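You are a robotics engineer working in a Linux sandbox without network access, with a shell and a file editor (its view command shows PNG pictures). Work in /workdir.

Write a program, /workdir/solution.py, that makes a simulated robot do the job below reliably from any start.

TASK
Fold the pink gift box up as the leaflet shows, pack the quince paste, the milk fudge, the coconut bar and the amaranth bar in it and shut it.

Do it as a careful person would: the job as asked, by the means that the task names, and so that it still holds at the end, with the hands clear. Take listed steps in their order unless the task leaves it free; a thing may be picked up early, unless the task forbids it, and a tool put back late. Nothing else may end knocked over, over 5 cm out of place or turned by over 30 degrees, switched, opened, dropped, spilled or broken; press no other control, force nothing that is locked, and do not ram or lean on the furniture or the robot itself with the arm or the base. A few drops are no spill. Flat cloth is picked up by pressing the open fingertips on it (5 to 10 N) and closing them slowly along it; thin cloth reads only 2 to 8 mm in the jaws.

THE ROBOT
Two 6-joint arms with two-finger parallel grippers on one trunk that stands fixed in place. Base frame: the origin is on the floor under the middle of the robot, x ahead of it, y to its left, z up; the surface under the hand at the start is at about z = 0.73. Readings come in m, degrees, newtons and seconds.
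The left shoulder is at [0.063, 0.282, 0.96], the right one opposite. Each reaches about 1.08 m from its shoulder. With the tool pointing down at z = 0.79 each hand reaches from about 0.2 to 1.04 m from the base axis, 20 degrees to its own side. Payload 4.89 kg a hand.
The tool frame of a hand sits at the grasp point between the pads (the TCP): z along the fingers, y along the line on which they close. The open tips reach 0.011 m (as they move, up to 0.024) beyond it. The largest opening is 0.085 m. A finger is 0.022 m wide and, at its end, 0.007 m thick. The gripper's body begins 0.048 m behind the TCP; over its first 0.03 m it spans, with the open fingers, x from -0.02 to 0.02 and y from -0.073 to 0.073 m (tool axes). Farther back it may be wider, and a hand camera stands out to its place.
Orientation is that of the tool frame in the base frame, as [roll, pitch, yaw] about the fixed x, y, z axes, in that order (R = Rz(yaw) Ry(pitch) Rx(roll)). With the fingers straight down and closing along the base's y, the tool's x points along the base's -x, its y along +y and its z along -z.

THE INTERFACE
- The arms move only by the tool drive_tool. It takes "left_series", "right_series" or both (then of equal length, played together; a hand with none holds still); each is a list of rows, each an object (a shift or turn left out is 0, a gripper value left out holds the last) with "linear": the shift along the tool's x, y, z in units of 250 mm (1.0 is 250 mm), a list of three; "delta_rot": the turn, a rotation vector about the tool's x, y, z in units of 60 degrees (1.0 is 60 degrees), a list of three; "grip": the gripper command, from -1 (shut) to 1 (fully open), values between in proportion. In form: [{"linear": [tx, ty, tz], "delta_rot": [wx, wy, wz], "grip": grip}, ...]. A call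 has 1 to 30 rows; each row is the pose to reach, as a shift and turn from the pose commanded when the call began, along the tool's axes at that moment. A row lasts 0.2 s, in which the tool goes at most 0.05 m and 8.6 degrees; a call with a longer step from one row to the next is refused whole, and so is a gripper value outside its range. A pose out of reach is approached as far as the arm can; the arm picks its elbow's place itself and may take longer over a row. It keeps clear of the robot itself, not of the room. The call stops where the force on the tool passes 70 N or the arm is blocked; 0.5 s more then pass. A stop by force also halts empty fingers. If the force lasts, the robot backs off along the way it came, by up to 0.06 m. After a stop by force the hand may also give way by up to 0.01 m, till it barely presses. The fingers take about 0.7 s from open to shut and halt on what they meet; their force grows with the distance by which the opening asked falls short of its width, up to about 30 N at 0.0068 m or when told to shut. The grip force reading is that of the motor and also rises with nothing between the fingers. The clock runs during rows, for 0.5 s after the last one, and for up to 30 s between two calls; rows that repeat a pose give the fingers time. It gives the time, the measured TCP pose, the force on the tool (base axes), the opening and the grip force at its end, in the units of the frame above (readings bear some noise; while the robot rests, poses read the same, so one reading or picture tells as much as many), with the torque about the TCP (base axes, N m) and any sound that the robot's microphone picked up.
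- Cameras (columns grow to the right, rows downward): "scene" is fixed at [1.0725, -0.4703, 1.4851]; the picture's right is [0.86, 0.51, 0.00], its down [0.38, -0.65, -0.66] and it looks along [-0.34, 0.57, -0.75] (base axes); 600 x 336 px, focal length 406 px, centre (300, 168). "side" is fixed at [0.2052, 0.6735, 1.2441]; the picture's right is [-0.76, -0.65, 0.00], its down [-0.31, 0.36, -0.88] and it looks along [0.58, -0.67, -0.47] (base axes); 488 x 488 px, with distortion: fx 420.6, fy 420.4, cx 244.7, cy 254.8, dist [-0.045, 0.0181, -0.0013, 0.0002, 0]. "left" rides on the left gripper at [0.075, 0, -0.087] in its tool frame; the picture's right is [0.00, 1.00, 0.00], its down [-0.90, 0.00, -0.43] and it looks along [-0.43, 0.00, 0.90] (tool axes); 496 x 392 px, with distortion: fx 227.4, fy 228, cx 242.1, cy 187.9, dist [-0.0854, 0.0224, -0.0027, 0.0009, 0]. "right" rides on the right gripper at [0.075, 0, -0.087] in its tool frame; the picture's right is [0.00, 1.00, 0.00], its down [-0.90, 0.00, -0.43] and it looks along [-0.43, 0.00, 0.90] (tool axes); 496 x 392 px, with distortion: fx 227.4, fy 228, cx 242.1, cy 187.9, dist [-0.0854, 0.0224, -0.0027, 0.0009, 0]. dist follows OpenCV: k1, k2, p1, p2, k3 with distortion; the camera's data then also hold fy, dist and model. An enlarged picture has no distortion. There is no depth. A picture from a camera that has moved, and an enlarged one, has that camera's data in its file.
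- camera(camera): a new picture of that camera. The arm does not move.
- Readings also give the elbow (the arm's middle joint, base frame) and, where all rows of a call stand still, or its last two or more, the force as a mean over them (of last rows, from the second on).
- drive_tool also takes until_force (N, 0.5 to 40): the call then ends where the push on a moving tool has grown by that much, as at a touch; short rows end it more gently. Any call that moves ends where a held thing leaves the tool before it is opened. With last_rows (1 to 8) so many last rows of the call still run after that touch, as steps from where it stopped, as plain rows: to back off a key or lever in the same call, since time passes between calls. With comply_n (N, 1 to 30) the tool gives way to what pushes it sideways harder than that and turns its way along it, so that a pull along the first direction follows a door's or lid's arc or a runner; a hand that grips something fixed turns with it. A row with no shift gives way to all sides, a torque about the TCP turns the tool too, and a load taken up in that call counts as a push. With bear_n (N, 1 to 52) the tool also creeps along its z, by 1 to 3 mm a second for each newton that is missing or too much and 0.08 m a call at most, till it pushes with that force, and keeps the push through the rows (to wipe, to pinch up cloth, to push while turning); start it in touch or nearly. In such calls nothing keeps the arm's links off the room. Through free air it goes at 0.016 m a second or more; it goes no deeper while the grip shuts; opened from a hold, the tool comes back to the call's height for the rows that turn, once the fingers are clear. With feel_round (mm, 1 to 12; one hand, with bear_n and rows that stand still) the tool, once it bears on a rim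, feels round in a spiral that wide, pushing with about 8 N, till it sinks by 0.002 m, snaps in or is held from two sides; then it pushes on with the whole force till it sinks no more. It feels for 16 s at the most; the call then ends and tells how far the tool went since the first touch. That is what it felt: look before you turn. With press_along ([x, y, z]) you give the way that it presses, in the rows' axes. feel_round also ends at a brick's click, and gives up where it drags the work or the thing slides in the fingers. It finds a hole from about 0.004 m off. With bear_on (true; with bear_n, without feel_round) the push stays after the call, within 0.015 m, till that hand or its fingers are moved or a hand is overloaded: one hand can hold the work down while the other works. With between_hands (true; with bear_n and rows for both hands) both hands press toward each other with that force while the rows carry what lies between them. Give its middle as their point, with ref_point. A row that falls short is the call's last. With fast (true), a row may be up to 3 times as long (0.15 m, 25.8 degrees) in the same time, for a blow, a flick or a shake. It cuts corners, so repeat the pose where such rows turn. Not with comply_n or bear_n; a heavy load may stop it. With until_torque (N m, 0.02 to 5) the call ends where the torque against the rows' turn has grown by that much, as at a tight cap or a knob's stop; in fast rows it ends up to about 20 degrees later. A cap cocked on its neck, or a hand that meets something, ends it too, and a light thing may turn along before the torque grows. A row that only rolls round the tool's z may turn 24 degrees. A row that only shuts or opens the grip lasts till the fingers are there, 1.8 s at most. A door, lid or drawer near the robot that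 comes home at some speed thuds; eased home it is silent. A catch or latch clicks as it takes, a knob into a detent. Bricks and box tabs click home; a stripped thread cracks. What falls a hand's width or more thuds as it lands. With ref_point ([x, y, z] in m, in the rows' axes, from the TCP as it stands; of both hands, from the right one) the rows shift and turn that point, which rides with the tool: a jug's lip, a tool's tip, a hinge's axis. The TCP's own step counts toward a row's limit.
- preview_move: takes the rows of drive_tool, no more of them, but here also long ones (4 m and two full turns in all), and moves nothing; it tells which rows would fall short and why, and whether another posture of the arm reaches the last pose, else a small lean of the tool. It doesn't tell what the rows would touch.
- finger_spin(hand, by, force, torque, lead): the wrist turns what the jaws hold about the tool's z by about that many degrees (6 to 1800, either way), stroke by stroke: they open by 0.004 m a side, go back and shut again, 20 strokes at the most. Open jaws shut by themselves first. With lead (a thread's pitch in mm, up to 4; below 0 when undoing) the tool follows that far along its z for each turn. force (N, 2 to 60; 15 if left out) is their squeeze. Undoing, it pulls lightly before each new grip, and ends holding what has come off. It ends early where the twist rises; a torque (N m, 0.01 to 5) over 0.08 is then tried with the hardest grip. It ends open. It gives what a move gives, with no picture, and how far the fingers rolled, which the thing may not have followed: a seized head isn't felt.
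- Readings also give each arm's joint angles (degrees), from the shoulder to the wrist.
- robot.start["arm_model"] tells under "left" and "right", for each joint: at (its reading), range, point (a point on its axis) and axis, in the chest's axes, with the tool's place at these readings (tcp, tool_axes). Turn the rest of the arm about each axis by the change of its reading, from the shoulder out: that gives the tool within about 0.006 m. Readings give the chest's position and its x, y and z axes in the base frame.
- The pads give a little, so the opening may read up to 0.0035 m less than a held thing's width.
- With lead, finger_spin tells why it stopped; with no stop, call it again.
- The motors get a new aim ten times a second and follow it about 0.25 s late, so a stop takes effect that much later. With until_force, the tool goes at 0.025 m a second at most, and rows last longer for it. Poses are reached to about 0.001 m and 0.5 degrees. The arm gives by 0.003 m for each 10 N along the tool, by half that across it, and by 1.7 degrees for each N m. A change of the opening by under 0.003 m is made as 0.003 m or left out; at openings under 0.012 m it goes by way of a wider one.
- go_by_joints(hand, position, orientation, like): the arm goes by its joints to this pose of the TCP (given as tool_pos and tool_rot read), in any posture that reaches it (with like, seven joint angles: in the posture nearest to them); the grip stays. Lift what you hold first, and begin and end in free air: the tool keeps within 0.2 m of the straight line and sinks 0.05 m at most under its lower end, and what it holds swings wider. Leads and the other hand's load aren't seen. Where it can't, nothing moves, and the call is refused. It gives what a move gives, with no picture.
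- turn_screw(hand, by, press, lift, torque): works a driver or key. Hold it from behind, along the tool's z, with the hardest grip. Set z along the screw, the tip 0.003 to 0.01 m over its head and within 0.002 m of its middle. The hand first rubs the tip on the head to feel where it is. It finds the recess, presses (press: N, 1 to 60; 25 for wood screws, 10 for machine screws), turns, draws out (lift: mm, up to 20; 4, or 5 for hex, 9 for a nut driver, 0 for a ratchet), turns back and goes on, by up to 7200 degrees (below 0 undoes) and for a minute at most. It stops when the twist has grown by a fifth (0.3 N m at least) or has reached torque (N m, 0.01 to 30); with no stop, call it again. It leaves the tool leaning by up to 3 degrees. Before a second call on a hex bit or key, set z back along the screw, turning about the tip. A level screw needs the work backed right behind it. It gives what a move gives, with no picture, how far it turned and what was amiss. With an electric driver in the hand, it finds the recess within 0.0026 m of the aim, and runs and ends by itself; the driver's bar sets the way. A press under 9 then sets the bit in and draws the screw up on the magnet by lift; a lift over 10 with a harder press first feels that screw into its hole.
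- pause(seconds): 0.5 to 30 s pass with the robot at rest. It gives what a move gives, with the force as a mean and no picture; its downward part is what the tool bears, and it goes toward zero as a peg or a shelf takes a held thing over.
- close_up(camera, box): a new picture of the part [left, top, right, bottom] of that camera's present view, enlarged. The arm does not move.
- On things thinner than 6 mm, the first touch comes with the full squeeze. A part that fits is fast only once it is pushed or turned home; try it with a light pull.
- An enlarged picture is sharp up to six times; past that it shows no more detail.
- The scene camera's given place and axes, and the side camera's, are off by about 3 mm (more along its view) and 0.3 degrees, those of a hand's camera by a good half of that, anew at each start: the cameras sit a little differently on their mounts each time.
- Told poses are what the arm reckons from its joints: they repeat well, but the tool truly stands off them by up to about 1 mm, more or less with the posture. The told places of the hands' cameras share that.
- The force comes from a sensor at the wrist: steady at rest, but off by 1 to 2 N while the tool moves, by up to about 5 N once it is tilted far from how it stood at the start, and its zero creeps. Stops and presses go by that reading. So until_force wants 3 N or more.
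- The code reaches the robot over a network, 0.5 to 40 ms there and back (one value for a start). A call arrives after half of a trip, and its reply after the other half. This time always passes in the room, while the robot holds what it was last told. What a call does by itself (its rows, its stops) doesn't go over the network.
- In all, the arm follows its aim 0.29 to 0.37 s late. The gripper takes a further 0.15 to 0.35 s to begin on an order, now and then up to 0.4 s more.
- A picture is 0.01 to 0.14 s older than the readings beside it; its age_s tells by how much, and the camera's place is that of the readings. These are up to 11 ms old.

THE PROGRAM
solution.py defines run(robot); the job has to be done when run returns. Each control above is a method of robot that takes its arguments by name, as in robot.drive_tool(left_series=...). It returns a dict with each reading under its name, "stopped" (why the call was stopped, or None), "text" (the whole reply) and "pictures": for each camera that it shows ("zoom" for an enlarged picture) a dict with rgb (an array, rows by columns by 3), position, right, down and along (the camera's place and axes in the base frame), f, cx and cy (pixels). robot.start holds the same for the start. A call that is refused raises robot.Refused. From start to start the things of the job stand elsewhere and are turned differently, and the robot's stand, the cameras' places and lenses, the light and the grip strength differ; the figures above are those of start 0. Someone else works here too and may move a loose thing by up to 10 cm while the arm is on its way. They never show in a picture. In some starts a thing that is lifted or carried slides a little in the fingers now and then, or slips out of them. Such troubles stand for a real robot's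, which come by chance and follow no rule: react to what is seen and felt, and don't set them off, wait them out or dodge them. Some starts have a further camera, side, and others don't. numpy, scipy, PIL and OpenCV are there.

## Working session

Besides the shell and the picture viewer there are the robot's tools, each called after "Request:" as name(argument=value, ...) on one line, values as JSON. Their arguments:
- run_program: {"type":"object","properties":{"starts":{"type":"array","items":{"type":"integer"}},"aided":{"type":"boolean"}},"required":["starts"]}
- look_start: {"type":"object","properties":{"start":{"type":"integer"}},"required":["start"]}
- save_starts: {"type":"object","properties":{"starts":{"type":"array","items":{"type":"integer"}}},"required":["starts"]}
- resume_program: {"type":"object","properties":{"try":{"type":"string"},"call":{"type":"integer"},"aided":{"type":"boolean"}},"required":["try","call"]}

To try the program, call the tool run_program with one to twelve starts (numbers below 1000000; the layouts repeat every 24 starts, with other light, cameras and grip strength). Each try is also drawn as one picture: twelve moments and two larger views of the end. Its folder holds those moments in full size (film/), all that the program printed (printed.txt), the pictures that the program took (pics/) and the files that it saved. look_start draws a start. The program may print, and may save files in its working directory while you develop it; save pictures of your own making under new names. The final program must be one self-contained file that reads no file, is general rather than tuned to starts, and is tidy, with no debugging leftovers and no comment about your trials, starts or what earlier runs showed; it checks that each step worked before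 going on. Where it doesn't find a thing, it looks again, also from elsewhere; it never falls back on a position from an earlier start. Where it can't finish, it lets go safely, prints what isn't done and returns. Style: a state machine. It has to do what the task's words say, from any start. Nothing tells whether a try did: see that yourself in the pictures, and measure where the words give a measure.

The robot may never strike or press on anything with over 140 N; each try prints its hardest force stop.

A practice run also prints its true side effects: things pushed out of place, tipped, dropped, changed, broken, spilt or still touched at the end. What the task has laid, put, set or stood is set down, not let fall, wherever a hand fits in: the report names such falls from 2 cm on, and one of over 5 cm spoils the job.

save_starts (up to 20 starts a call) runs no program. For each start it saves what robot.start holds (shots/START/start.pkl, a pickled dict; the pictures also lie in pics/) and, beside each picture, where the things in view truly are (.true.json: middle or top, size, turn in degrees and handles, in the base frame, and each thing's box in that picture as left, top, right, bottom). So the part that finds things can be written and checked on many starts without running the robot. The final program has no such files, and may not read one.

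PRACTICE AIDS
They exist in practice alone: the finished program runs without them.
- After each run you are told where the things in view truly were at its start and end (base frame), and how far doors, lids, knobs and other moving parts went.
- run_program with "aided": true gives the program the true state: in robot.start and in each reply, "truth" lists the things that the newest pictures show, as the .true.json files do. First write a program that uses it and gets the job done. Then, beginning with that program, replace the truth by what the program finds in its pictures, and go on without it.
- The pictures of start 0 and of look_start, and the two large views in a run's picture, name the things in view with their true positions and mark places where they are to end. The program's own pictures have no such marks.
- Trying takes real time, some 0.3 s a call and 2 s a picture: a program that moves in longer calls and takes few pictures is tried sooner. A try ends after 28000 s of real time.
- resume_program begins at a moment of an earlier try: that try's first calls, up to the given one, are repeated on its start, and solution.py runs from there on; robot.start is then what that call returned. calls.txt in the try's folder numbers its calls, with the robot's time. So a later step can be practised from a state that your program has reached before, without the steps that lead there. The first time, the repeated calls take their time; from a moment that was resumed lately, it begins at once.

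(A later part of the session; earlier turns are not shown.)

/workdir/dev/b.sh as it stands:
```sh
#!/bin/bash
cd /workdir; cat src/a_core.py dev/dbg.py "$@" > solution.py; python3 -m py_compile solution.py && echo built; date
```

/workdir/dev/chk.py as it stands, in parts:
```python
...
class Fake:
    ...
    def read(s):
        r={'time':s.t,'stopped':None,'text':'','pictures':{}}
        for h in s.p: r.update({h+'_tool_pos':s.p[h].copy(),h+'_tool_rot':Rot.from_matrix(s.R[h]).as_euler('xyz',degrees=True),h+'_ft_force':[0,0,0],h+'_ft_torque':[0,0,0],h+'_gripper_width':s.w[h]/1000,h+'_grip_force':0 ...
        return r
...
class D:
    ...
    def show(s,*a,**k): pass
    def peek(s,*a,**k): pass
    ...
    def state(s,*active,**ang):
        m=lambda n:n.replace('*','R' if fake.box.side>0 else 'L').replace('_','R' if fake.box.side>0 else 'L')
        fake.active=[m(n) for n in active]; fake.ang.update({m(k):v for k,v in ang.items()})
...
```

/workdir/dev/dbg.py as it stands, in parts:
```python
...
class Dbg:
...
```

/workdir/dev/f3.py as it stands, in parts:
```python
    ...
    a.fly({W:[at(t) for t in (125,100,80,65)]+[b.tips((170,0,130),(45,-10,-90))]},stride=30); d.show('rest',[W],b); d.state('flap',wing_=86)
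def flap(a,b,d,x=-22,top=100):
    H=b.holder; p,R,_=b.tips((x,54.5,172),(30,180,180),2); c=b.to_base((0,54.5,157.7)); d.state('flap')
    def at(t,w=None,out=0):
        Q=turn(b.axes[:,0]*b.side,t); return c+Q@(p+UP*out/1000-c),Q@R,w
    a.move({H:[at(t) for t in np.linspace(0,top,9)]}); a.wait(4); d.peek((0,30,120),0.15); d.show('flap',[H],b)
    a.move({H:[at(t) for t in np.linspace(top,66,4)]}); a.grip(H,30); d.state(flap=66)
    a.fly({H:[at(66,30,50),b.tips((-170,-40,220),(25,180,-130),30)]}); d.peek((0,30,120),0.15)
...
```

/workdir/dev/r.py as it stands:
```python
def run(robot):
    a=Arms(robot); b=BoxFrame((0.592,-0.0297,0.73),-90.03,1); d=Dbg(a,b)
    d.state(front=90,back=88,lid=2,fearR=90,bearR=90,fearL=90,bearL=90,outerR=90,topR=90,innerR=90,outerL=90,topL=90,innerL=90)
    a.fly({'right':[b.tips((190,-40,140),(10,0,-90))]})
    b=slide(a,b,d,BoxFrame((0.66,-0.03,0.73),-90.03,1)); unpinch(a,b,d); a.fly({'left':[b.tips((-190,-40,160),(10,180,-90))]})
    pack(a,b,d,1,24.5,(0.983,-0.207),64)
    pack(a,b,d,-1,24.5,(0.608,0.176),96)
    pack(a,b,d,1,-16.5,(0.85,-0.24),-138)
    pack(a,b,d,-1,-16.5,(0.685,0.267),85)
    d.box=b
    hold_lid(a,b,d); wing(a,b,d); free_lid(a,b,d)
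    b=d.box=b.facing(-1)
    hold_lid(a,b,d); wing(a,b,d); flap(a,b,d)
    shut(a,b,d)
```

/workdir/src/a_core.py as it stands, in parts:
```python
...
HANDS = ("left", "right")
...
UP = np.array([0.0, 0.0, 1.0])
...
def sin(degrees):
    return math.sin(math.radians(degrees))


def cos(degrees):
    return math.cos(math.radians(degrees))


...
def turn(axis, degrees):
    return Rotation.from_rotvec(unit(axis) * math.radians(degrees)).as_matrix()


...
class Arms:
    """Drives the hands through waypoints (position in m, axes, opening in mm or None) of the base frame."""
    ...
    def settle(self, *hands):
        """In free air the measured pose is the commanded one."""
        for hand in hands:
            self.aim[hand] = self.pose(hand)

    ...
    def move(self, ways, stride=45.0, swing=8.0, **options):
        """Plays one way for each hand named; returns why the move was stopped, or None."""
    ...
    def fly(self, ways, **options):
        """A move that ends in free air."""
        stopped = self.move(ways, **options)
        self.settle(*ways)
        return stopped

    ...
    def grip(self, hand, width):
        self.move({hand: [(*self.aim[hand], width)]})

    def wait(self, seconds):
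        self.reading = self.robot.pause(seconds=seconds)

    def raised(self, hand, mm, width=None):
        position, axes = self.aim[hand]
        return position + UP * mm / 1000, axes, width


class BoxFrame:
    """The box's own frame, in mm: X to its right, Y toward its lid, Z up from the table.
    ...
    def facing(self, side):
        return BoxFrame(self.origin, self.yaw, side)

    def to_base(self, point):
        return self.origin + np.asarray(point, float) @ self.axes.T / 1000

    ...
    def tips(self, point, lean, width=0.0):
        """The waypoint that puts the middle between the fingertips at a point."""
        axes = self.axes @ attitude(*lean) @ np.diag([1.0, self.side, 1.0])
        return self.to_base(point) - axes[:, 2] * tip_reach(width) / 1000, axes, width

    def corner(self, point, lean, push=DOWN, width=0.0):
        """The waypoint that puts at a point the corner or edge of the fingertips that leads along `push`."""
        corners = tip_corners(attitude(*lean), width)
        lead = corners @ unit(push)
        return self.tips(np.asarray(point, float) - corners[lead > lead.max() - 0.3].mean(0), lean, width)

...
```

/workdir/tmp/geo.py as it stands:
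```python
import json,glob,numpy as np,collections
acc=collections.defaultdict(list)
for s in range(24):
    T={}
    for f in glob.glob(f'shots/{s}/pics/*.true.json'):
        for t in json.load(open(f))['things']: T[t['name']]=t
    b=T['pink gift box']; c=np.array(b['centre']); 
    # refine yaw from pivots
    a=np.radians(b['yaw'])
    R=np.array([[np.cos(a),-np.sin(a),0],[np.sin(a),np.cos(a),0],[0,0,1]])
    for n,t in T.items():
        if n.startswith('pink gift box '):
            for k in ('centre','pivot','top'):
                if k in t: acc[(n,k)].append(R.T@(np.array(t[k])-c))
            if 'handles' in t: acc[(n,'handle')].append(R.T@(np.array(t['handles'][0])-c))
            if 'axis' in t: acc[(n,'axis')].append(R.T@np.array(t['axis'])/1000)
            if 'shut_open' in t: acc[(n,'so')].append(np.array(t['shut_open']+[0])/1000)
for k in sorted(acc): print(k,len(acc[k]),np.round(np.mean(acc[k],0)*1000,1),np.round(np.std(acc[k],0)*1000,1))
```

```bash
cd /workdir; cat dev/geo.py; cat dev/vis0.py
```

```text
"""offline geometry: blank, gripper, arms, clearance, drawing"""
import numpy as np, math, cv2, pickle
from scipy.spatial.transform import Rotation as Rot
from scipy.spatial import cKDTree
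np.set_printoptions(suppress=True,linewidth=200,precision=1)
def rot(axis,deg):
    axis=np.asarray(axis,float); return Rot.from_rotvec(axis/np.linalg.norm(axis)*math.radians(deg)).as_matrix()
def unit(v): v=np.asarray(v,float); return v/np.linalg.norm(v)
def frame(z,x):
    z=unit(z); x=np.asarray(x,float); x=unit(x-z*(x@z)); return np.column_stack([x,np.cross(z,x),z])
def rect(x0,x1,y0,y1): return [(x0,y0),(x1,y0),(x1,y1),(x0,y1)]
def arc(cx,cy,r,a0,a1,n=5): return [(cx+r*math.cos(math.radians(a)),cy+r*math.sin(math.radians(a))) for a in np.linspace(a0,a1,n)]
PAN={'base':(None,None,None,rect(-85.85,85.85,-53.4,53.4)),
 'front':('base',(0,-53.4),(0,-1),[(-83.4,-53.4),(-83.4,-105.7)]+arc(0,-105.7,11,180,0,7)+[(83.4,-105.7),(83.4,-53.4)]),
 'back':('base',(0,53.4),(0,1),rect(-83.4,83.4,53.4,105.8)),
 'lid':('back',(0,105.8),(0,1),rect(-77.8,77.8,105.8,210.3)),
 'flap':('lid',(0,210.3),(0,1),[(73.6,210.3)]+arc(49.6,232.7,24,0,90)+arc(-49.6,232.7,24,90,180)+[(-73.6,210.3)])}
for s,n in((1,'R'),(-1,'L')):
    m=lambda pts,t=1:[(s*x,t*y) for x,y in pts]
    ear=[(83.4,55.5),(129,56),(132.7,59.7),(132.7,88),(108,102),(83.4,104)]
    PAN['fear'+n]=('front',(s*83.4,0),(s,0),m(ear,-1)); PAN['bear'+n]=('back',(s*83.4,0),(s,0),m(ear))
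    PAN['outer'+n]=('base',(s*85.85,0),(s,0),m(rect(85.85,137.8,-54.3,54.3)))
    PAN['top'+n]=('outer'+n,(s*137.8,0),(s,0),m(rect(137.8,142.65,-51.5,51.5)))
    half=[(142.65,51.3),(192.8,48.2),(192.8,37.5),(194.6,37.5),(194.6,18.5),(192.8,18.5)]
    PAN['inner'+n]=('top'+n,(s*142.65,0),(s,0),m(half)+m(half[::-1],-1))
    PAN['wing'+n]=('lid',(s*77.8,0),(s,0),m([(77.8,107.8),(85,108.8),(92,112.7),(99.5,119),(107,128.5),(114,140),(121.5,152),(121.5,189.5),(77.8,205.5)]))
def frames(ang):
    F={}
    for n,(par,pv,out,poly) in PAN.items():
        if par is None: F[n]=(np.eye(3),np.array([0,0,0.8])); continue
        R,t=F[par]; Q=rot(np.cross((*out,0),(0,0,1)),ang.get(n,0)); p=np.array((*pv,0.))
        F[n]=(R@Q,t+R@(p-Q@p))
    return F
def polys(ang):
    F=frames(ang); return {n:np.array([(*p,0) for p in PAN[n][3]])@F[n][0].T+F[n][1] for n in PAN}
_S={}
def samples(n):
    if n not in _S:
        P=np.array(PAN[n][3],np.float32); lo=P.min(0);hi=P.max(0)
        g=[(x,y,0) for x in np.arange(lo[0],hi[0],3) for y in np.arange(lo[1],hi[1],3) if cv2.pointPolygonTest(P,(float(x),float(y)),False)>0]
        for a,b in zip(P,np.roll(P,-1,0)):
            k=int(np.linalg.norm(b-a)/1.5)+1; g+=[(*(a+(b-a)*i/k),0) for i in range(k)]
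        _S[n]=np.array(g,float)
    return _S[n]
def reach(w): return 24.3-(58-math.sqrt(58**2-(w/2-5)**2))
def gboxes(w=0):
    """boxes in the tool frame, origin at the tip"""
    r=reach(w); h=w/2; B=[]
    for s in(1,-1):
        yy=lambda a,b:sorted((s*a,s*b))
        B.append(('pad',(-11,11),yy(h,h+6.5),(-37.5,0)))
        B.append(('sup',(-7.5,7.5),yy(h+5,h+13),(-40,-6.5)))
        k=w/85
        steps=[(-38,-44,h+2,h+26),(-44,-52,h*0.8+3,h*0.93+33),(-52,-62,h*0.6+3,h*0.75+42),(-62,-72,h*0.4+3,h*0.55+51),(-72,-82,0,h*0.35+60)]
        for z1,z0,y0,y1 in steps: B.append(('link',(-14,14) if z1>-45 else (-19.5,19.5),yy(y0,min(75,y1)),(z0,z1)))
    B.append(('knuck',(-19.5,19.5),(-63-8*k,63+8*k),(-r-75,-82)))
    B.append(('palm',(-30,30),(-50,50),(-r-100,-r-75)))
    B.append(('body',(-37.5,37.5),(-37.5,37.5),(-r-190,-r-100)))
    B.append(('box',(-55,-32),(-15,15),(-r-122,-r-85)))
    B.append(('cam',(60,100),(-20,20),(-r-120,-r-78)))
    B.append(('brk',(30,70),(-15,15),(-r-125,-r-105)))
    B.append(('wrist',(-50,50),(-50,50),(-r-300,-r-190)))
    return [(n,np.array([x[0],y[0],z[0]]),np.array([x[1],y[1],z[1]])) for n,x,y,z in B]
def sdist(P,lo,hi):
    q=np.maximum(lo-P,P-hi); return np.linalg.norm(np.maximum(q,0),axis=1)+np.minimum(q.max(1),0)
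def gpts(w):
    out=[]
    for n,lo,hi in gboxes(w):
        ax=[np.linspace(lo[i],hi[i],max(2,int((hi[i]-lo[i])/7)+1)) for i in range(3)]
        G=np.stack(np.meshgrid(*ax),-1).reshape(-1,3); out.append((n,G[((G==lo)|(G==hi)).any(1)]))
    return out
def clear(tip,R,w,ang,lim=8):
    """list of (distance, gripper part, panel) under lim; box frame mm"""
    F=frames(ang); o=[]
    for n in PAN:
        P=(samples(n)@F[n][0].T+F[n][1]-tip)@R
        d={}
        for g,lo,hi in gboxes(w): d[g]=min(d.get(g,1e9),sdist(P,lo,hi).min()-0.8)
        o+=[(round(v,1),g,n) for g,v in d.items() if v<lim]
    d={}
    for g,P in gpts(w): d[g]=min(d.get(g,1e9),(P@R.T+tip)[:,2].min())
    o+=[(round(v,1),g,'table') for g,v in d.items() if v<lim]
    return [(float(a),b,c) for a,b,c in sorted(o)]
def between(A,B):
    best=(1e9,)
    for g,P in gpts(A[2]):
        Q=(P@A[1].T+A[0]-B[0])@B[1]
        for g2,lo,hi in gboxes(B[2]): best=min(best,(round(float(sdist(Q,lo,hi).min()),1),g,g2))
    return best
def draw(ang,tools,views=((0,-1,0.05),(1,0,0.05),(0.001,-0.001,1),(0.6,-1,0.7)),scale=1.1,size=(480,400),centre=(0,0,110)):
    faces=[(p,(200,170,240) if n!='base' else (170,140,210)) for n,p in polys(ang).items()]
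    for tip,R,w in tools:
        for n,lo,hi in gboxes(w):
            C=np.array([[(lo,hi)[i][0],(lo,hi)[j][1],(lo,hi)[k][2]] for i in(0,1) for j in(0,1) for k in(0,1)])@R.T+tip
            for f in((0,1,3,2),(4,5,7,6),(0,1,5,4),(2,3,7,6),(0,2,6,4),(1,3,7,5)): faces.append((C[list(f)],(90,200,90) if n=='cam' else(140,140,140)))
    ims=[]
    for v in views:
        v=unit(v); r=unit(np.cross((0,0,1),v)); u=np.cross(v,r); im=np.full((size[1],size[0],3),255,np.uint8)
        for P,c in sorted(faces,key=lambda f:f[0].mean(0)@v):
            q=np.int32(np.c_[(P-centre)@r*scale+size[0]/2,-(P-centre)@u*scale+size[1]/2]*8)
            o=im.copy(); cv2.fillPoly(o,[q],c,cv2.LINE_AA,3); im=cv2.addWeighted(o,.6,im,.4,0); cv2.polylines(im,[q],True,(0,0,0),1,cv2.LINE_AA,3)
        ims.append(im)
    return np.hstack(ims)
class Arm:
    def __init__(s,start,h):
        m=start['arm_model'][h]; k=[0,1,3,4,5,6]; C=np.array(start['chest axes']).T; c=np.array(start['chest position'])
        s.at=np.array(m['at'])[k]; s.rng=np.array(m['range'])[k]; s.pt=np.array(m['point'])[k]@C.T+c; s.ax=np.array(m['axis'])[k]@C.T
        s.tcp=C@m['tcp']+c; s.R=C@np.array(m['tool_axes']).T
    def fk(s,q):
        R=np.eye(3);t=np.zeros(3);P=[];A=[]
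        for p,a,d in zip(s.pt,s.ax,q-s.at):
            P.append(R@p+t);A.append(R@a); Q=rot(a,d); t=t+R@(p-Q@p); R=R@Q
        return R@s.tcp+t,R@s.R,np.array(P),np.array(A)
    def ik(s,p,R,q=None):
        q=s.at.copy() if q is None else q.copy()
        for i in range(80):
            p0,R0,P,A=s.fk(q); e=np.r_[p-p0,0.3*Rot.from_matrix(R@R0.T).as_rotvec()]
            if np.linalg.norm(e)<2e-4: return q
            J=np.r_[np.cross(A,p0-P).T,0.3*A.T]; d=np.degrees(J.T@np.linalg.solve(J@J.T+2e-4*np.eye(6),e))
            q=np.clip(q+d*min(1,15/np.abs(d).max()),s.rng[:,0],s.rng[:,1])
        return None
t=lambda d:math.tan(math.radians(d))
def lean(tilt,az,cam):
    """tool whose body leans by tilt toward azimuth az (deg, box frame), camera toward azimuth cam"""
    a=math.radians(az); c=math.radians(cam)
    Q=rot((-math.sin(a),math.cos(a),0),tilt)
    return Q@frame((0,0,-1),(math.cos(c),math.sin(c),0))
def lowest(R,w=0):
    C=np.array([(x,y,0) for x in(-11,11) for y in(-6.5-w/2,6.5+w/2)])@R.T
    k=C[:,2]<C[:,2].min()+0.05; return C[k].mean(0)
def cloud(angs,skip=('base',),step=2):
    return np.vstack([(samples(n)@F[n][0].T+F[n][1])[::step] for F in map(frames,angs) for n in PAN if n not in skip and np.abs(F[n][0]-np.eye(3)).max()>1e-6])
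def gap(tip,R,w,C,skip=()):
    P=(C-tip)@R; return min(sdist(P,lo,hi).min() for g,lo,hi in gboxes(w) if g not in skip)-0.8
def floor(tip,R,w,skip=('pad','sup')):
    return min((tip[2]+np.minimum(R[2]*lo,R[2]*hi).sum()) for g,lo,hi in gboxes(w) if g not in skip)-1.6
def far(R,d,w=0):
    C=np.array([(x,y,0) for x in(-11,11) for y in(-6.5-w/2,6.5+w/2)])@R.T; s=C@unit(d); return C[s>s.max()-0.3].mean(0)
START=pickle.load(open('/workdir/shots/7/start.pkl','rb')); ARM={h:Arm(START,h) for h in('left','right')}
def joints(h,tip,R,site=(0.65,-0.068,-104),w=0):
    B=rot((0,0,1),site[2]); p=np.array([site[0],site[1],0.73])+B@(tip-R[:,2]*reach(w))/1000
    return ARM[h].ik(p,B@R)
def sup(R,n,w=0):
    C=np.array([(x,y,0) for x in(-11,11) for y in(-6.5-w/2,6.5+w/2)])@R.T; return (C@n).max()
def plan(stations,cands,score,maxturn=20,cap=14,turncost=0.03):
    """orientation per station: best clearance with small turns"""
    Rs=np.array([lean(*c) for c in cands]); tr=np.einsum('aij,bij->ab',Rs,Rs); D=np.degrees(np.arccos(np.clip((tr-1)/2,-1,1)))
    G=np.array([[score(s,R) for R in Rs] for s in stations]); cost=np.exp(-np.minimum(G,cap)/3)*100+0.004*np.array([c[0] for c in cands])
    T=np.where(D<=maxturn,D*turncost,1e9); acc=cost[0]; back=[]
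    for c in cost[1:]:
        M=acc[:,None]+T; back.append(M.argmin(0)); acc=M.min(0)+c
    k=[acc.argmin()]
    for b in back[::-1]: k.append(b[k[-1]])
    return [(s,cands[i],round(float(G[j,i]))) for j,(s,i) in enumerate(zip(stations,k[::-1]))]
sn=lambda a:math.sin(math.radians(a)); cs=lambda a:math.cos(math.radians(a))
import numpy as np, cv2, json, pickle, glob
from PIL import Image
def project(pic,P):
    d=np.asarray(P,float)-np.asarray(pic['position'])
    z=d@np.asarray(pic['along']); zz=np.where(z>1e-3,z,np.nan)
    x=d@np.asarray(pic['right'])/zz; y=d@np.asarray(pic['down'])/zz
    if pic.get('dist') is not None:
        k1,k2,p1,p2,k3=pic['dist']; r2=x*x+y*y; q=1+r2*(k1+r2*(k2+r2*k3))
        x,y=x*q+2*p1*x*y+p2*(r2+2*x*x),y*q+p1*(r2+2*y*y)+2*p2*x*y
    return np.stack([pic['cx']+pic['f']*x,pic['cy']+pic.get('fy',pic['f'])*y],-1)
def sample(pic,P,off=0.0):
    uv=np.nan_to_num(project(pic,P),nan=-10).astype(np.float32)-off
    return cv2.remap(pic['rgb'],uv[...,0],uv[...,1],cv2.INTER_LINEAR)
def load(path):
    p=json.load(open(path+'.json')); p['rgb']=np.array(Image.open(path+'.png').convert('RGB')); return p
def truth(s):
    T={}
    for f in glob.glob(f'/workdir/shots/{s}/pics/*.true.json'):
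        for t in json.load(open(f))['things']: T[t['name']]=t
    return T
```

```bash
cd /workdir; cat runs/036_start7/calls.txt | cut -c1-150 | tail -40; cut -c1-300 runs/036_start7/log.txt | tail -40; ls runs/036_start7 runs/036_start7/pics
```

```text
142 261.4 s drive_tool
143 262.9 s drive_tool
144 262.9 s close_up
145 265.0 s drive_tool
146 269.2 s drive_tool
147 270.6 s drive_tool
148 273.5 s drive_tool
149 277.8 s drive_tool
150 283.3 s pause
151 283.3 s close_up
152 286.0 s drive_tool
153 287.5 s drive_tool
154 290.0 s drive_tool
155 294.1 s drive_tool
156 295.5 s drive_tool
157 298.6 s drive_tool
158 302.9 s drive_tool
159 308.4 s pause
160 308.4 s close_up
161 311.1 s drive_tool
162 315.2 s drive_tool
163 319.8 s pause
164 319.8 s close_up
165 320.6 s drive_tool
166 322.1 s drive_tool
167 326.3 s drive_tool
168 326.3 s close_up
169 330.8 s drive_tool
170 333.5 s drive_tool
171 336.6 s drive_tool
172 336.6 s close_up
173 338.5 s drive_tool
174 338.5 s close_up
175 341.0 s drive_tool
176 343.1 s drive_tool
177 347.7 s pause
178 347.7 s close_up
179 349.0 s drive_tool
180 354.5 s pause
181 354.5 s close_up
[201.8] slid | l t=[-32.  -53.6  29.9] e=[-0.  -0.2 -0.1] F=[-0.7 -1.2  0.2] w=1.9/16.8 box 660,-29,1,-90 fw=90.2 lfe=89.5 lwt=90.4 liw=90 low=89.5 bw=89.3 l=1.6 rfe=89.5 llw=-1.1 riw=88.8 
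[214.1] gripped | r t=[-0.   0.7  7.1] e=[-0.1  0.7 -0.8] F=[-0.5  0.9 -1. ] w=57.9/7.4 box 660,-29,1,-90 llw=-1.1 lwt=90.4 lfe=89.5 low=89.5 liw=90 tf=1 l=1.6 fw=90.2 bw=89.3 
[218.6] carried | r t=[34.2 25.3 49.8] e=[0. 0. 0.] F=[-0.1  1.  -0.6] w=57.9/7.0 box 660,-29,1,-90 rwt=91.6 l=1.6 bw=89.3 riw=88.8 rbe=89.5 row=89.5 rfe=89.5 rlw=0.6 fw=90.2 lwt=90.4 
[219.9] down | r t=[35.1 25.1 15.9] e=[0. 0. 0.] F=[0.5 0.2 0.2] w=57.9/6.5 box 660,-29,1,-90 bw=89.3 riw=88.8 rbe=89.5 row=89.5 rwt=91.6 rfe=89.5 fw=90.2 l=1.6 rlw=0.6 liw=90 
    peek box 660,-29,1,-90 bw=89.3 riw=88.8 rbe=89.5 row=89.5 rwt=91.6 rfe=89.5 fw=90.2 l=1.6 rlw=0.6 liw=90
[228.6] gripped | l t=[ 0.1 -0.1  7.6] e=[ 0.  -0.4  0.3] F=[-1.1  1.   1.4] w=55.0/1.3 box 660,-29,1,-90 lfe=89.5 low=89.5 liw=90 lwt=90.4 rlw=0.6 rwt=91.6 rfe=89.5 row=89.5 riw=88.8 llw=-1.1 
[231.7] carried | l t=[34.8 24.2 49.4] e=[0. 0. 0.] F=[-1.5  0.9  0.4] w=54.7/1.2 box 660,-29,1,-90 lwt=90.4 l=1.6 bw=89.3 liw=90 low=89.5 lfe=89.5 llw=-1.1 fw=90.2 rwt=91.6 riw=88.8 
[233.0] down | l t=[35.7 25.5 14.6] e=[0. 0. 0.] F=[-1.2  1.4  0.5] w=54.7/1.0 box 660,-29,1,-90 bw=89.3 liw=90 low=89.5 lwt=90.4 lfe=89.5 fw=90.2 l=1.6 llw=-1.1 riw=88.8 rbe=89.5 
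    peek box 660,-29,1,-90 bw=89.4 liw=90 low=89.5 lwt=90.4 lfe=89.5 fw=90.2 l=1.6 llw=-1.1 riw=88.8 rbe=89.5
[242.7] gripped | r t=[0.2 0.7 7.7] e=[0.2 0.7 0.1] F=[ 0.1  0.1 -0.8] w=56.0/2.6 box 660,-29,1,-90 llw=-1.1 lwt=90.4 lfe=89.5 low=89.5 liw=90 rlw=0.6 tf=1 rbe=89.5 l=1.6 fw=90.2 
[246.6] carried | r t=[ 35.6 -16.7  51.4] e=[0. 0. 0.] F=[0.3 0.2 0.3] w=56.0/2.6 box 660,-29,1,-90 rwt=91.6 fw=90.2 riw=88.8 rfe=89.5 row=89.5 rbe=89.5 l=1.6 bw=89.4 rlw=0.6 lwt=90.4 
[247.9] down | r t=[ 35.7 -16.8  15.2] e=[0. 0. 0.] F=[-0.4  0.1 -0.2] w=56.0/3.0 box 660,-29,1,-90 fw=90.2 riw=88.8 rfe=89.5 row=89.5 rwt=91.6 rbe=89.5 bw=89.4 l=1.6 liw=90 lfe=89.5 
    peek box 660,-29,1,-90 fw=90.2 riw=88.8 rfe=89.5 row=89.5 rwt=91.6 rbe=89.5 bw=89.4 l=1.6 liw=90 lfe=89.5
[256.7] gripped | l t=[ 0.4 -0.3  6.9] e=[ 0.4 -0.2 -0.7] F=[-1.   0.5 -0.2] w=56.3/2.6 box 660,-29,1,-90 rlw=0.6 rwt=91.6 rfe=89.5 row=89.5 riw=88.8 rbe=89.5 tf=1 l=1.6 
[260.0] carried | l t=[ 35.  -16.4  49.1] e=[0. 0. 0.] F=[-0.2  0.4  0.3] w=56.3/3.3 box 660,-29,1,-90 lwt=90.4 fw=90.2 liw=90 lfe=89.5 low=89.5 l=1.6 bw=89.4 llw=-1.1 rwt=91.6 riw=88.8 
[261.4] down | l t=[ 35.4 -16.6  15.1] e=[0. 0. 0.] F=[-0.8  0.2  1.1] w=56.3/2.9 box 660,-29,1,-90 fw=90.2 liw=90 lfe=89.5 low=89.5 lwt=90.4 bw=89.4 l=1.6 riw=88.8 rfe=89.5 rwt=91.6 
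    peek box 660,-29,1,-90 fw=90.2 liw=90 lfe=89.5 low=89.5 lwt=90.4 bw=89.4 l=1.6 riw=88.8 rfe=89.5 rwt=91.6
[270.6] lid held | l t=[-22.3  54.6 172. ] e=[-0.2  0.1 -0. ] F=[-0.3 -1.   0.8] w=1.9/16.8 box 660,-29,1,-90 tf=0.3 llw=-1.1 rlw=0.6 rwt=91.6 lwt=90.4 rfe=89.5 row=89.5 riw=88.8 bw=89.4 
    peek box 659,-28,1,-90 tf=1 rlw=141.3 rwt=91.6 l=-0.9 riw=88.8 llw=-1.1 row=89.5 rbe=89.5 rfe=89.5 bw=89.7
[283.3] wing | l t=[-22.6  54.5 172. ] e=[-0.5 -0.  -0. ] F=[-1.2 -0.4  0.7] w=1.9/16.3 | r t=[ 58.1  30.  115.9] e=[ 0.1  0.1 -0.2] F=[ 1.9 -0.3 -0.5] box 659,-28,1,-90 tf=1 rlw=141.3 rwt=91.6 l=-0.9 riw=88.8 llw=-1.1 row=89.5 rbe=89.5 rfe=89.5 bw=89.7 
[286.0] rest | r t=[169.5  -0.7 129.4] e=[0. 0. 0.] F=[ 1.1 -0.9 -0.3] box 659,-29,1,-90 tf=0.7 l=-0.6 llw=-1.1 rlw=82.2 rwt=91.6 row=89.5 lwt=90.3 riw=88.8 rfe=89.5 rbe=89.5 
[295.5] lid held | r t=[-22.   54.4 172.2] e=[ 0.  -0.1  0.2] F=[-1.6 -0.5 -0.1] w=1.9/16.3 box 659,-29,1,-90 tf=0.8 l=-0.6 rlw=82.2 llw=-1.1 rwt=91.6 bw=89.7 rbe=89.5 riw=88.8 row=89.5 lwt=90.3 
    peek box 658,-29,1,-90 tf=1.4 llw=144.4 l=-1.2 lwt=90.3 rlw=82.2 liw=90 low=89.5 lfe=89.5 bw=89.8 fw=90.2
[308.4] wing | l t=[ 58.1  29.5 116.8] e=[ 0.2 -0.3  0.8] F=[-0.5 -0.4  1.6] | r t=[-22.   54.4 172.2] e=[ 0.  -0.2  0.2] F=[-2.7 -0.9 -0.1] w=1.9/17.3 box 658,-29,1,-90 tf=1.4 llw=144.4 l=-1.2 lwt=90.3 rlw=82.2 liw=90 low=89.5 lfe=89.5 bw=89.8 fw=90.2 
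[311.1] rest | l t=[169.7  -0.6 130.6] e=[0. 0. 0.] F=[ 0.2 -0.4  1.2] box 659,-29,1,-90 tf=0.9 l=-0.7 rlw=82.2 llw=83.9 lwt=90.3 low=89.5 rwt=91.6 liw=90 lfe=89.5 bw=89.8 
    peek box 700,-27,5,-90 t4 tf=74.3 rlw=82.1 l=13.7 rwt=91.6 llw=83.8 riw=88.8 row=89.5 rfe=89.5 fw=90.2 lwt=90.3
[319.8] flap | r t=[-20.9  39.5 159.2] e=[ 0.7 -0.3  0.3] F=[-3.5 -1.  -1.4] w=1.9/17.0 box 700,-27,5,-90 t4 tf=74.3 rlw=82.1 l=13.7 rwt=91.6 llw=83.8 riw=88.8 row=89.5 rfe=89.5 fw=90.2 lwt=90.3  stops so far: 1
    peek box 701,-27,1,-90 llw=83.8 lwt=90.3 lfe=89.5 low=89.5 liw=89.9 tf=41.7 rlw=82.1 l=1.5 fw=90.2 rwt=91.6
[330.8] backed | r t=[-5.4 65.  19.5] e=[0. 0. 0.] F=[-3.  -0.5  1.1] box 663,-16,1,-97 bw=91.3 l=1.3 rbe=89.5 riw=88.8 rwt=91.6 rlw=82.1 row=89.5 llw=83.8 liw=89.9 rfe=89.5  stops so far: 2
    peek box 660,-20,1,-93 bw=89.9 tf=41.8 l=68.8 rbe=89.5 fw=90.2 rlw=87.6 riw=88.7 rwt=91.5 row=89.5 llw=87.6
[336.6] 55 | l t=[  0.  -26.7  95. ] e=[ 0.1 -0.2 -0.3] F=[-1.   1.3  1.6] w=38.1/0.1 box 660,-20,1,-93 bw=89.8 tf=41.8 l=68.9 rbe=89.5 fw=90.2 rlw=87.6 riw=88.7 rwt=91.5 row=89.5 llw=87.6  stops so far: 2
    peek box 660,-20,1,-93 bw=91.5 tf=41.7 l=81.7 fw=90.2 rbe=89.5 rwt=91.5 rlw=87.6 rfe=89.5 riw=88.7 row=89.5
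[338.5] 69 | l t=[  0.  -30.3  70.5] e=[ 0.1  0.3 -0.3] F=[-0.5  2.   1.9] w=38.1/0.0 box 660,-20,1,-93 bw=91.5 tf=41.7 l=81.7 fw=90.2 rbe=89.5 rwt=91.5 rlw=87.6 rfe=89.5 riw=88.7 row=89.5  stops so far: 2
    peek box 660,-20,1,-93 l=87.1 tf=38.8 fw=90.3 rwt=91.5 rlw=87.7 rfe=89.5 riw=88.7 row=89.5 bw=91.5 lwt=90.3
[347.7] shut | l t=[ -0.7 -37.7  58.4] e=[-0.6  0.5  0.9] F=[0.3 0.4 3.6] w=38.1/0.9 box 660,-20,1,-93 l=87.1 tf=38.8 fw=90.3 rwt=91.5 rlw=87.7 rfe=89.5 riw=88.7 row=89.5 bw=91.5 lwt=90.3  stops so far: 2
    peek box 660,-20,1,-93 tf=38.8 l=55 rlw=87.5 llw=87.5 rwt=91.5 fw=90.3 lwt=90.3 rfe=89.5 riw=88.7 row=89.5
runs/036_start7:
calls.txt
film
film.png
log.txt
pics
printed.txt
solution.py

runs/036_start7/pics:
157_side.json
157_side.png
158_zoom.json
158_zoom.png
167_zoom.json
167_zoom.png
176_zoom.json
176_zoom.png
185_zoom.json
185_zoom.png
193_zoom.json
193_zoom.png
203_zoom.json
203_zoom.png
208_zoom.json
208_zoom.png
212_zoom.json
212_zoom.png
217_zoom.json
217_zoom.png
219_zoom.json
219_zoom.png
223_zoom.json
223_zoom.png
227_zoom.json
227_zoom.png
```

View /workdir/start0/pics/000_scene.png

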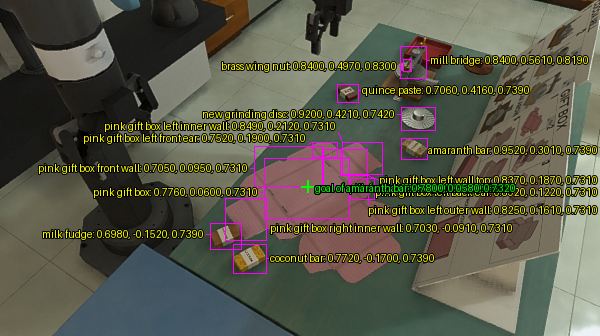

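```bash
cd /workdir; python3 - <<'E'
s=open('dev/f3.py').read()
i=s.index('def flap(')
s=s[:i]+'''BACK=(35,120,100)
def back(a,b,d,x=0):
    H=b.holder; d.state()
    a.fly({H:[b.tips((-170,60,130),(35,160,130),0),b.tips((-110,120,90),BACK,0),b.tips((x-20,90,55),BACK,0)]})
    a.fly({H:[b.corner((x,54.6,36),BACK,(0,-1,0))]},stride=15); d.show('backed',[H],b)
def flap(a,b,d,x=-22,top=106):
    H=b.holder; p,R,_=b.tips((x,54.5,172),(30,180,180),2); c=b.to_base((0,54.5,157.7)); d.state('flap')
    def at(t,w=None,out=0):
        Q=turn(b.axes[:,0]*b.side,t); return c+Q@(p+UP*out/1000-c),Q@R,w
    a.move({H:[at(t) for t in np.linspace(0,top,9)]}); d.show('flap',box=b); a.wait(4); d.peek((0,30,120),0.15); d.show('flap',box=b)
    a.move({H:[at(t) for t in np.linspace(top,66,4)]}); a.grip(H,30); d.state(flap=66)
    a.fly({H:[at(66,30,50)]}); d.peek((0,30,120),0.15)
def shut(a,b,d):
    W,H=b.worker,b.holder; d.state('lid','flap','wingR','wingL','back')
    w=38
    def ridge(l): return np.array([0,53.4-104.5*sin(l),53.2+104.5*cos(l)])
    def by_front(l,f,tilt,gap=0,s=29):
        along=np.array([0,-sin(l+f),cos(l+f)]); out=np.array([0,cos(l+f),sin(l+f)]); across=np.array([0,cos(tilt),sin(tilt)])
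        lift=max(0,6.5*across@out)
        return b.tips(ridge(l)+s*along+out*(0.8+gap+lift)+across*w/2,(tilt,-90,0),w)
    def by_back(l,tilt,u=73):
        out=np.array([0,cos(l),sin(l)]); across=np.array([0,cos(tilt),sin(tilt)])
        return b.tips(np.array([0,53.4-u*sin(l),53.2+u*cos(l)])+out*(0.8+max(0,-6.5*across@out))-across*w/2,(tilt,-90,0),w)
    a.fly({W:[by_front(0,62,25,45),by_front(0,62,15,6)]}); d.peek((0,30,120),0.15)
    for k in ((3,68,15),(15,74,18),(30,82,22),(45,92,26),(55,104,28),(61,112,28),(65,110,28),(69,106,28)):
        a.move({W:[by_front(*k)]},stride=10); d.show(str(k),box=b)
        if k[0] in (30,55,61,69): d.peek((0,0,70),0.13)
    a.fly({H:[b.tips((-20,90,55),BACK,0),b.tips((-170,110,160),(30,150,150),0)]})
    a.move({W:[by_back(*k) for k in ((71,20),(75,8),(81,-4),(87,-10),(91.5,-12))]},stride=8); a.wait(4); d.peek((0,0,50),0.13); d.show('shut',[W],b)
    a.fly({W:[a.raised(W,100)]}); a.wait(5); d.peek((0,0,50),0.13)
'''
open('dev/f3.py','w').write(s)
open('dev/r.py','w').write('''def run(robot):
    a=Arms(robot); b=BoxFrame((0.659,-0.029,0.73),-90.03,1); d=Dbg(a,b)
    if hasattr(robot,'edge'):
        for h,(p,R,w) in (('right',b.facing(-1).tips((-22,54.5,172),(30,180,180),2)),('left',b.facing(-1).tips((170,0,130),(45,-10,-90)))): robot.p[h]=p; robot.R[h]=R; robot.w[h]=w
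        a.reading=robot.read(); a.settle(*HANDS)
    d.state(front=90,back=90,lid=0,fearR=90,bearR=90,fearL=90,bearL=90,outerR=90,topR=90,innerR=90,outerL=90,topL=90,innerL=90,wingL=84,wingR=84)
    back(a,b,d,10)
    flap(a,b.facing(-1),d)
    shut(a,b,d)
''')
E
dev/b.sh dev/f1.py dev/f2.py dev/f3.py dev/r.py; python3 dev/chk.py 10
```

```text
built
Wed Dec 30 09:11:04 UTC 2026
2 back:368 N=3 l:back 1(2, pad); l:lid 9(2, pad)
3 flap:373 N=17 r:lid 5(16, pad); r:wingR 10(16, link)
4 flap:374 N=7 r:lid 5(0, pad); r:wingR 10(0, link)
15 shut:389 N=1 r:front 5(0, pad)
17 shut:392 N=7 r:front 8(6, pad)
calls 18 time 43
```

Request:
resume_program(try="036_start7", call=161, aided=true)

```text
start 7: the program crashed; ended at 311 s after 0 calls; force stops 0; side effects: sweets box flap is still touched; picture: runs/037_start7/film.png
truly, at the start (base frame, m): pink gift box middle [0.775, -0.052, 0.731], turned -98.0 degrees; quince paste middle [0.608, 0.176, 0.739], turned 96.0 degrees; pink gift box inside top [0.779, -0.052, 0.732], turned -98.0 degrees; milk fudge middle [0.85, -0.25, 0.739], turned -138.0 degrees; coconut bar middle [0.983, -0.207, 0.739], turned 64.0 degrees; amaranth bar middle [0.685, 0.267, 0.739], turned 85.0 degrees; brass wing nut middle [0.79, 0.397, 0.83], turned -90.0 degrees; pink gift box right front ear middle [0.683, -0.146, 0.731], turned to -0.0 degrees (shut 90.0, open 0.0); pink gift box right inner wall middle [0.751, -0.218, 0.731], turned to 0.0 degrees (shut 90.0, open 0.0); pink gift box right wall top middle [0.755, -0.191, 0.731], turned to 0.0 degrees (shut 90.0, open 0.0); pink gift box right outer wall middle [0.759, -0.163, 0.731], turned to -0.0 degrees (shut 90.0, open 0.0); mill bridge middle [0.79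, 0.461, 0.819], turned -90.0 degrees; pink gift box left front ear middle [0.714, 0.065, 0.731], turned to -0.0 degrees (shut 90.0, open 0.0); pink gift box front wall middle [0.697, -0.04, 0.731], turned to 0.0 degrees (shut 90.0, open 0.0); pink gift box left inner wall middle [0.8, 0.114, 0.731], turned to 0.0 degrees (shut 90.0, open 0.0); pink gift box left wall top middle [0.796, 0.087, 0.731], turned to 0.0 degrees (shut 90.0, open 0.0)
truly, at the end (base frame, m): pink gift box middle [0.659, -0.029, 0.731], turned -90.0 degrees; quince paste middle [0.684, 0.006, 0.741], turned 90.0 degrees; pink gift box inside top [0.663, -0.029, 0.732], turned -90.0 degrees; milk fudge middle [0.641, -0.07, 0.741], turned -91.0 degrees; coconut bar middle [0.683, -0.07, 0.741], turned 90.0 degrees; amaranth bar middle [0.644, 0.007, 0.741], turned 89.0 degrees; pink gift box tuck flap middle [0.715, -0.029, 0.911], turned to 0.9 degrees (shut 90.0, open 0.0); pink gift box lid middle [0.714, -0.029, 0.835], turned to -0.7 degrees (shut 90.0, open 0.0); pink gift box right lid wing middle [0.694, -0.109, 0.838], turned to 82.2 degrees (shut 90.0, open 0.0); pink gift box left lid wing middle [0.695, 0.051, 0.838], turned to 83.9 degrees (shut 90.0, open 0.0); pink gift box left wall top middle [0.659, 0.055, 0.783], turned to 90.3 degrees (shut 90.0, open 0.0); pink gift box left outer wall middle [0.659, 0.057, 0.757], turned to 89.5 degrees (shut 90.0, open 0.0); pink gift box right wall top middle [0.659, -0.112, 0.783], turned to 91.6 degrees (shut 90.0, open 0.0); pink gift box left inner wall middle [0.659, 0.053, 0.757], turned to 90.0 degrees (shut 90.0, open 0.0); pink gift box left front ear middle [0.629, 0.055, 0.755], turned to 89.5 degrees (shut 90.0, open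 0.0); pink gift box left back ear middle [0.69, 0.055, 0.756], turned to 89.5 degrees (shut 90.0, open 0.0)
truly, parts that move: pink gift box right front ear turns from 90 (shut) to 0 (open) degrees: -0 at the start, -0 to 89.5 on the way, 89.5 at the end; pink gift box right inner wall turns from 90 (shut) to 0 (open) degrees: 0 at the start, 0 to 88.8 on the way, 88.8 at the end; pink gift box right wall top turns from 90 (shut) to 0 (open) degrees: 0 at the start, 0 to 91.6 on the way, 91.6 at the end; pink gift box right outer wall turns from 90 (shut) to 0 (open) degrees: -0 at the start, -0 to 89.5 on the way, 89.5 at the end; pink gift box left front ear turns from 90 (shut) to 0 (open) degrees: -0 at the start, -0 to 89.5 on the way, 89.5 at the end; pink gift box front wall turns from 90 (shut) to 0 (open) degrees: 0 at the start, 0 to 90.2 on the way, 90.2 at the end; pink gift box left inner wall turns from 90 (shut) to 0 (open) degrees: 0 at the start, 0 to 90 on the way, 90 at the end; pink gift box left wall top turns from 90 (shut) to 0 (open) degrees: 0 at the start, 0 to 90.4 on the way, 90.3 at the end
Traceback (most recent call last):
  File "solution.py", line 397, in run
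    for h,(p,R,w) in (('right',b.facing(-1).tips((-22,54.5,172),(30,180,180),2)),('left',b.facing(-1).tips((170,0,130),(45,-10,-90)))): robot.p[h]=p; robot.R[h]=R; robot.w[h]=w
                                                                                                                                        ~~~~~~~^^^
TypeError: 'function' object does not support item assignment
```

```bash
cd /workdir; sed -i "s/hasattr(robot,'edge')/type(robot).__name__=='Fake'/" dev/r.py; dev/b.sh dev/f1.py dev/f2.py dev/f3.py dev/r.py
```

```text
built
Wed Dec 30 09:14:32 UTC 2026
```

Request:
resume_program(try="036_start7", call=161, aided=true)

```text
start 7: the program ran to its end; ended at 360 s after 31 calls; force stops 0; side effects: none; picture: runs/038_start7/film.png
truly, at the start (base frame, m): pink gift box middle [0.775, -0.052, 0.731], turned -98.0 degrees; quince paste middle [0.608, 0.176, 0.739], turned 96.0 degrees; pink gift box inside top [0.779, -0.052, 0.732], turned -98.0 degrees; milk fudge middle [0.85, -0.25, 0.739], turned -138.0 degrees; coconut bar middle [0.983, -0.207, 0.739], turned 64.0 degrees; amaranth bar middle [0.685, 0.267, 0.739], turned 85.0 degrees; brass wing nut middle [0.79, 0.397, 0.83], turned -90.0 degrees; pink gift box right front ear middle [0.683, -0.146, 0.731], turned to -0.0 degrees (shut 90.0, open 0.0); pink gift box right inner wall middle [0.751, -0.218, 0.731], turned to 0.0 degrees (shut 90.0, open 0.0); pink gift box right wall top middle [0.755, -0.191, 0.731], turned to 0.0 degrees (shut 90.0, open 0.0); pink gift box right outer wall middle [0.759, -0.163, 0.731], turned to -0.0 degrees (shut 90.0, open 0.0); mill bridge middle [0.79, 0.461, 0.819], turned -90.0 degrees; pink gift box left front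 ear middle [0.714, 0.065, 0.731], turned to -0.0 degrees (shut 90.0, open 0.0); pink gift box front wall middle [0.697, -0.04, 0.731], turned to 0.0 degrees (shut 90.0, open 0.0); pink gift box left inner wall middle [0.8, 0.114, 0.731], turned to 0.0 degrees (shut 90.0, open 0.0); pink gift box left wall top middle [0.796, 0.087, 0.731], turned to 0.0 degrees (shut 90.0, open 0.0)
truly, at the end (base frame, m): pink gift box middle [0.661, -0.024, 0.731], turned -90.0 degrees; quince paste middle [0.686, 0.01, 0.741], turned 89.0 degrees; pink gift box inside top [0.665, -0.024, 0.732], turned -90.0 degrees; milk fudge middle [0.642, -0.066, 0.741], turned -91.0 degrees; coconut bar middle [0.684, -0.066, 0.741], turned 90.0 degrees; amaranth bar middle [0.645, 0.011, 0.741], turned 89.0 degrees; pink gift box lid middle [0.661, -0.024, 0.781], turned to 90.8 degrees (shut 90.0, open 0.0); pink gift box right wall top middle [0.66, -0.108, 0.783], turned to 91.5 degrees (shut 90.0, open 0.0); pink gift box front wall middle [0.607, -0.024, 0.757], turned to 89.1 degrees (shut 90.0, open 0.0); pink gift box tuck flap middle [0.609, -0.024, 0.756], turned to 88.7 degrees (shut 90.0, open 0.0); pink gift box left wall top middle [0.661, 0.06, 0.783], turned to 90.3 degrees (shut 90.0, open 0.0); pink gift box right lid wing middle [0.659, -0.102, 0.762], turned to 87.7 degrees (shut 90.0, open 0.0); pink gift box left lid wing middle [0.66, 0.054, 0.762], turned to 87.8 degrees (shut 90.0, open 0.0); pink gift box right inner wall middle [0.66, -0.105, 0.757], turned to 88.7 degrees (shut 90.0, open 0.0); pink gift box right outer wall middle [0.66, -0.11, 0.757], turned to 89.5 degrees (shut 90.0, open 0.0); pink gift box back wall middle [0.714, -0.024, 0.757], turned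 to 91.3 degrees (shut 90.0, open 0.0)
truly, parts that move: pink gift box right front ear turns from 90 (shut) to 0 (open) degrees: -0 at the start, -0 to -0 on the way, -0 at the end; pink gift box right inner wall turns from 90 (shut) to 0 (open) degrees: 0 at the start, 0 to 88.8 on the way, 88.7 at the end; pink gift box right wall top turns from 90 (shut) to 0 (open) degrees: 0 at the start, 0 to 91.6 on the way, 91.5 at the end; pink gift box right outer wall turns from 90 (shut) to 0 (open) degrees: -0 at the start, -0 to 89.5 on the way, 89.5 at the end; pink gift box left front ear turns from 90 (shut) to 0 (open) degrees: -0 at the start, -0 to 89.5 on the way, 89.5 at the end; pink gift box front wall turns from 90 (shut) to 0 (open) degrees: 0 at the start, 0 to 90.1 on the way, 89.1 at the end; pink gift box left inner wall turns from 90 (shut) to 0 (open) degrees: 0 at the start, 0 to 90 on the way, 89.9 at the end; pink gift box left wall top turns from 90 (shut) to 0 (open) degrees: 0 at the start, 0 to 90.3 on the way, 90.3 at the end
```

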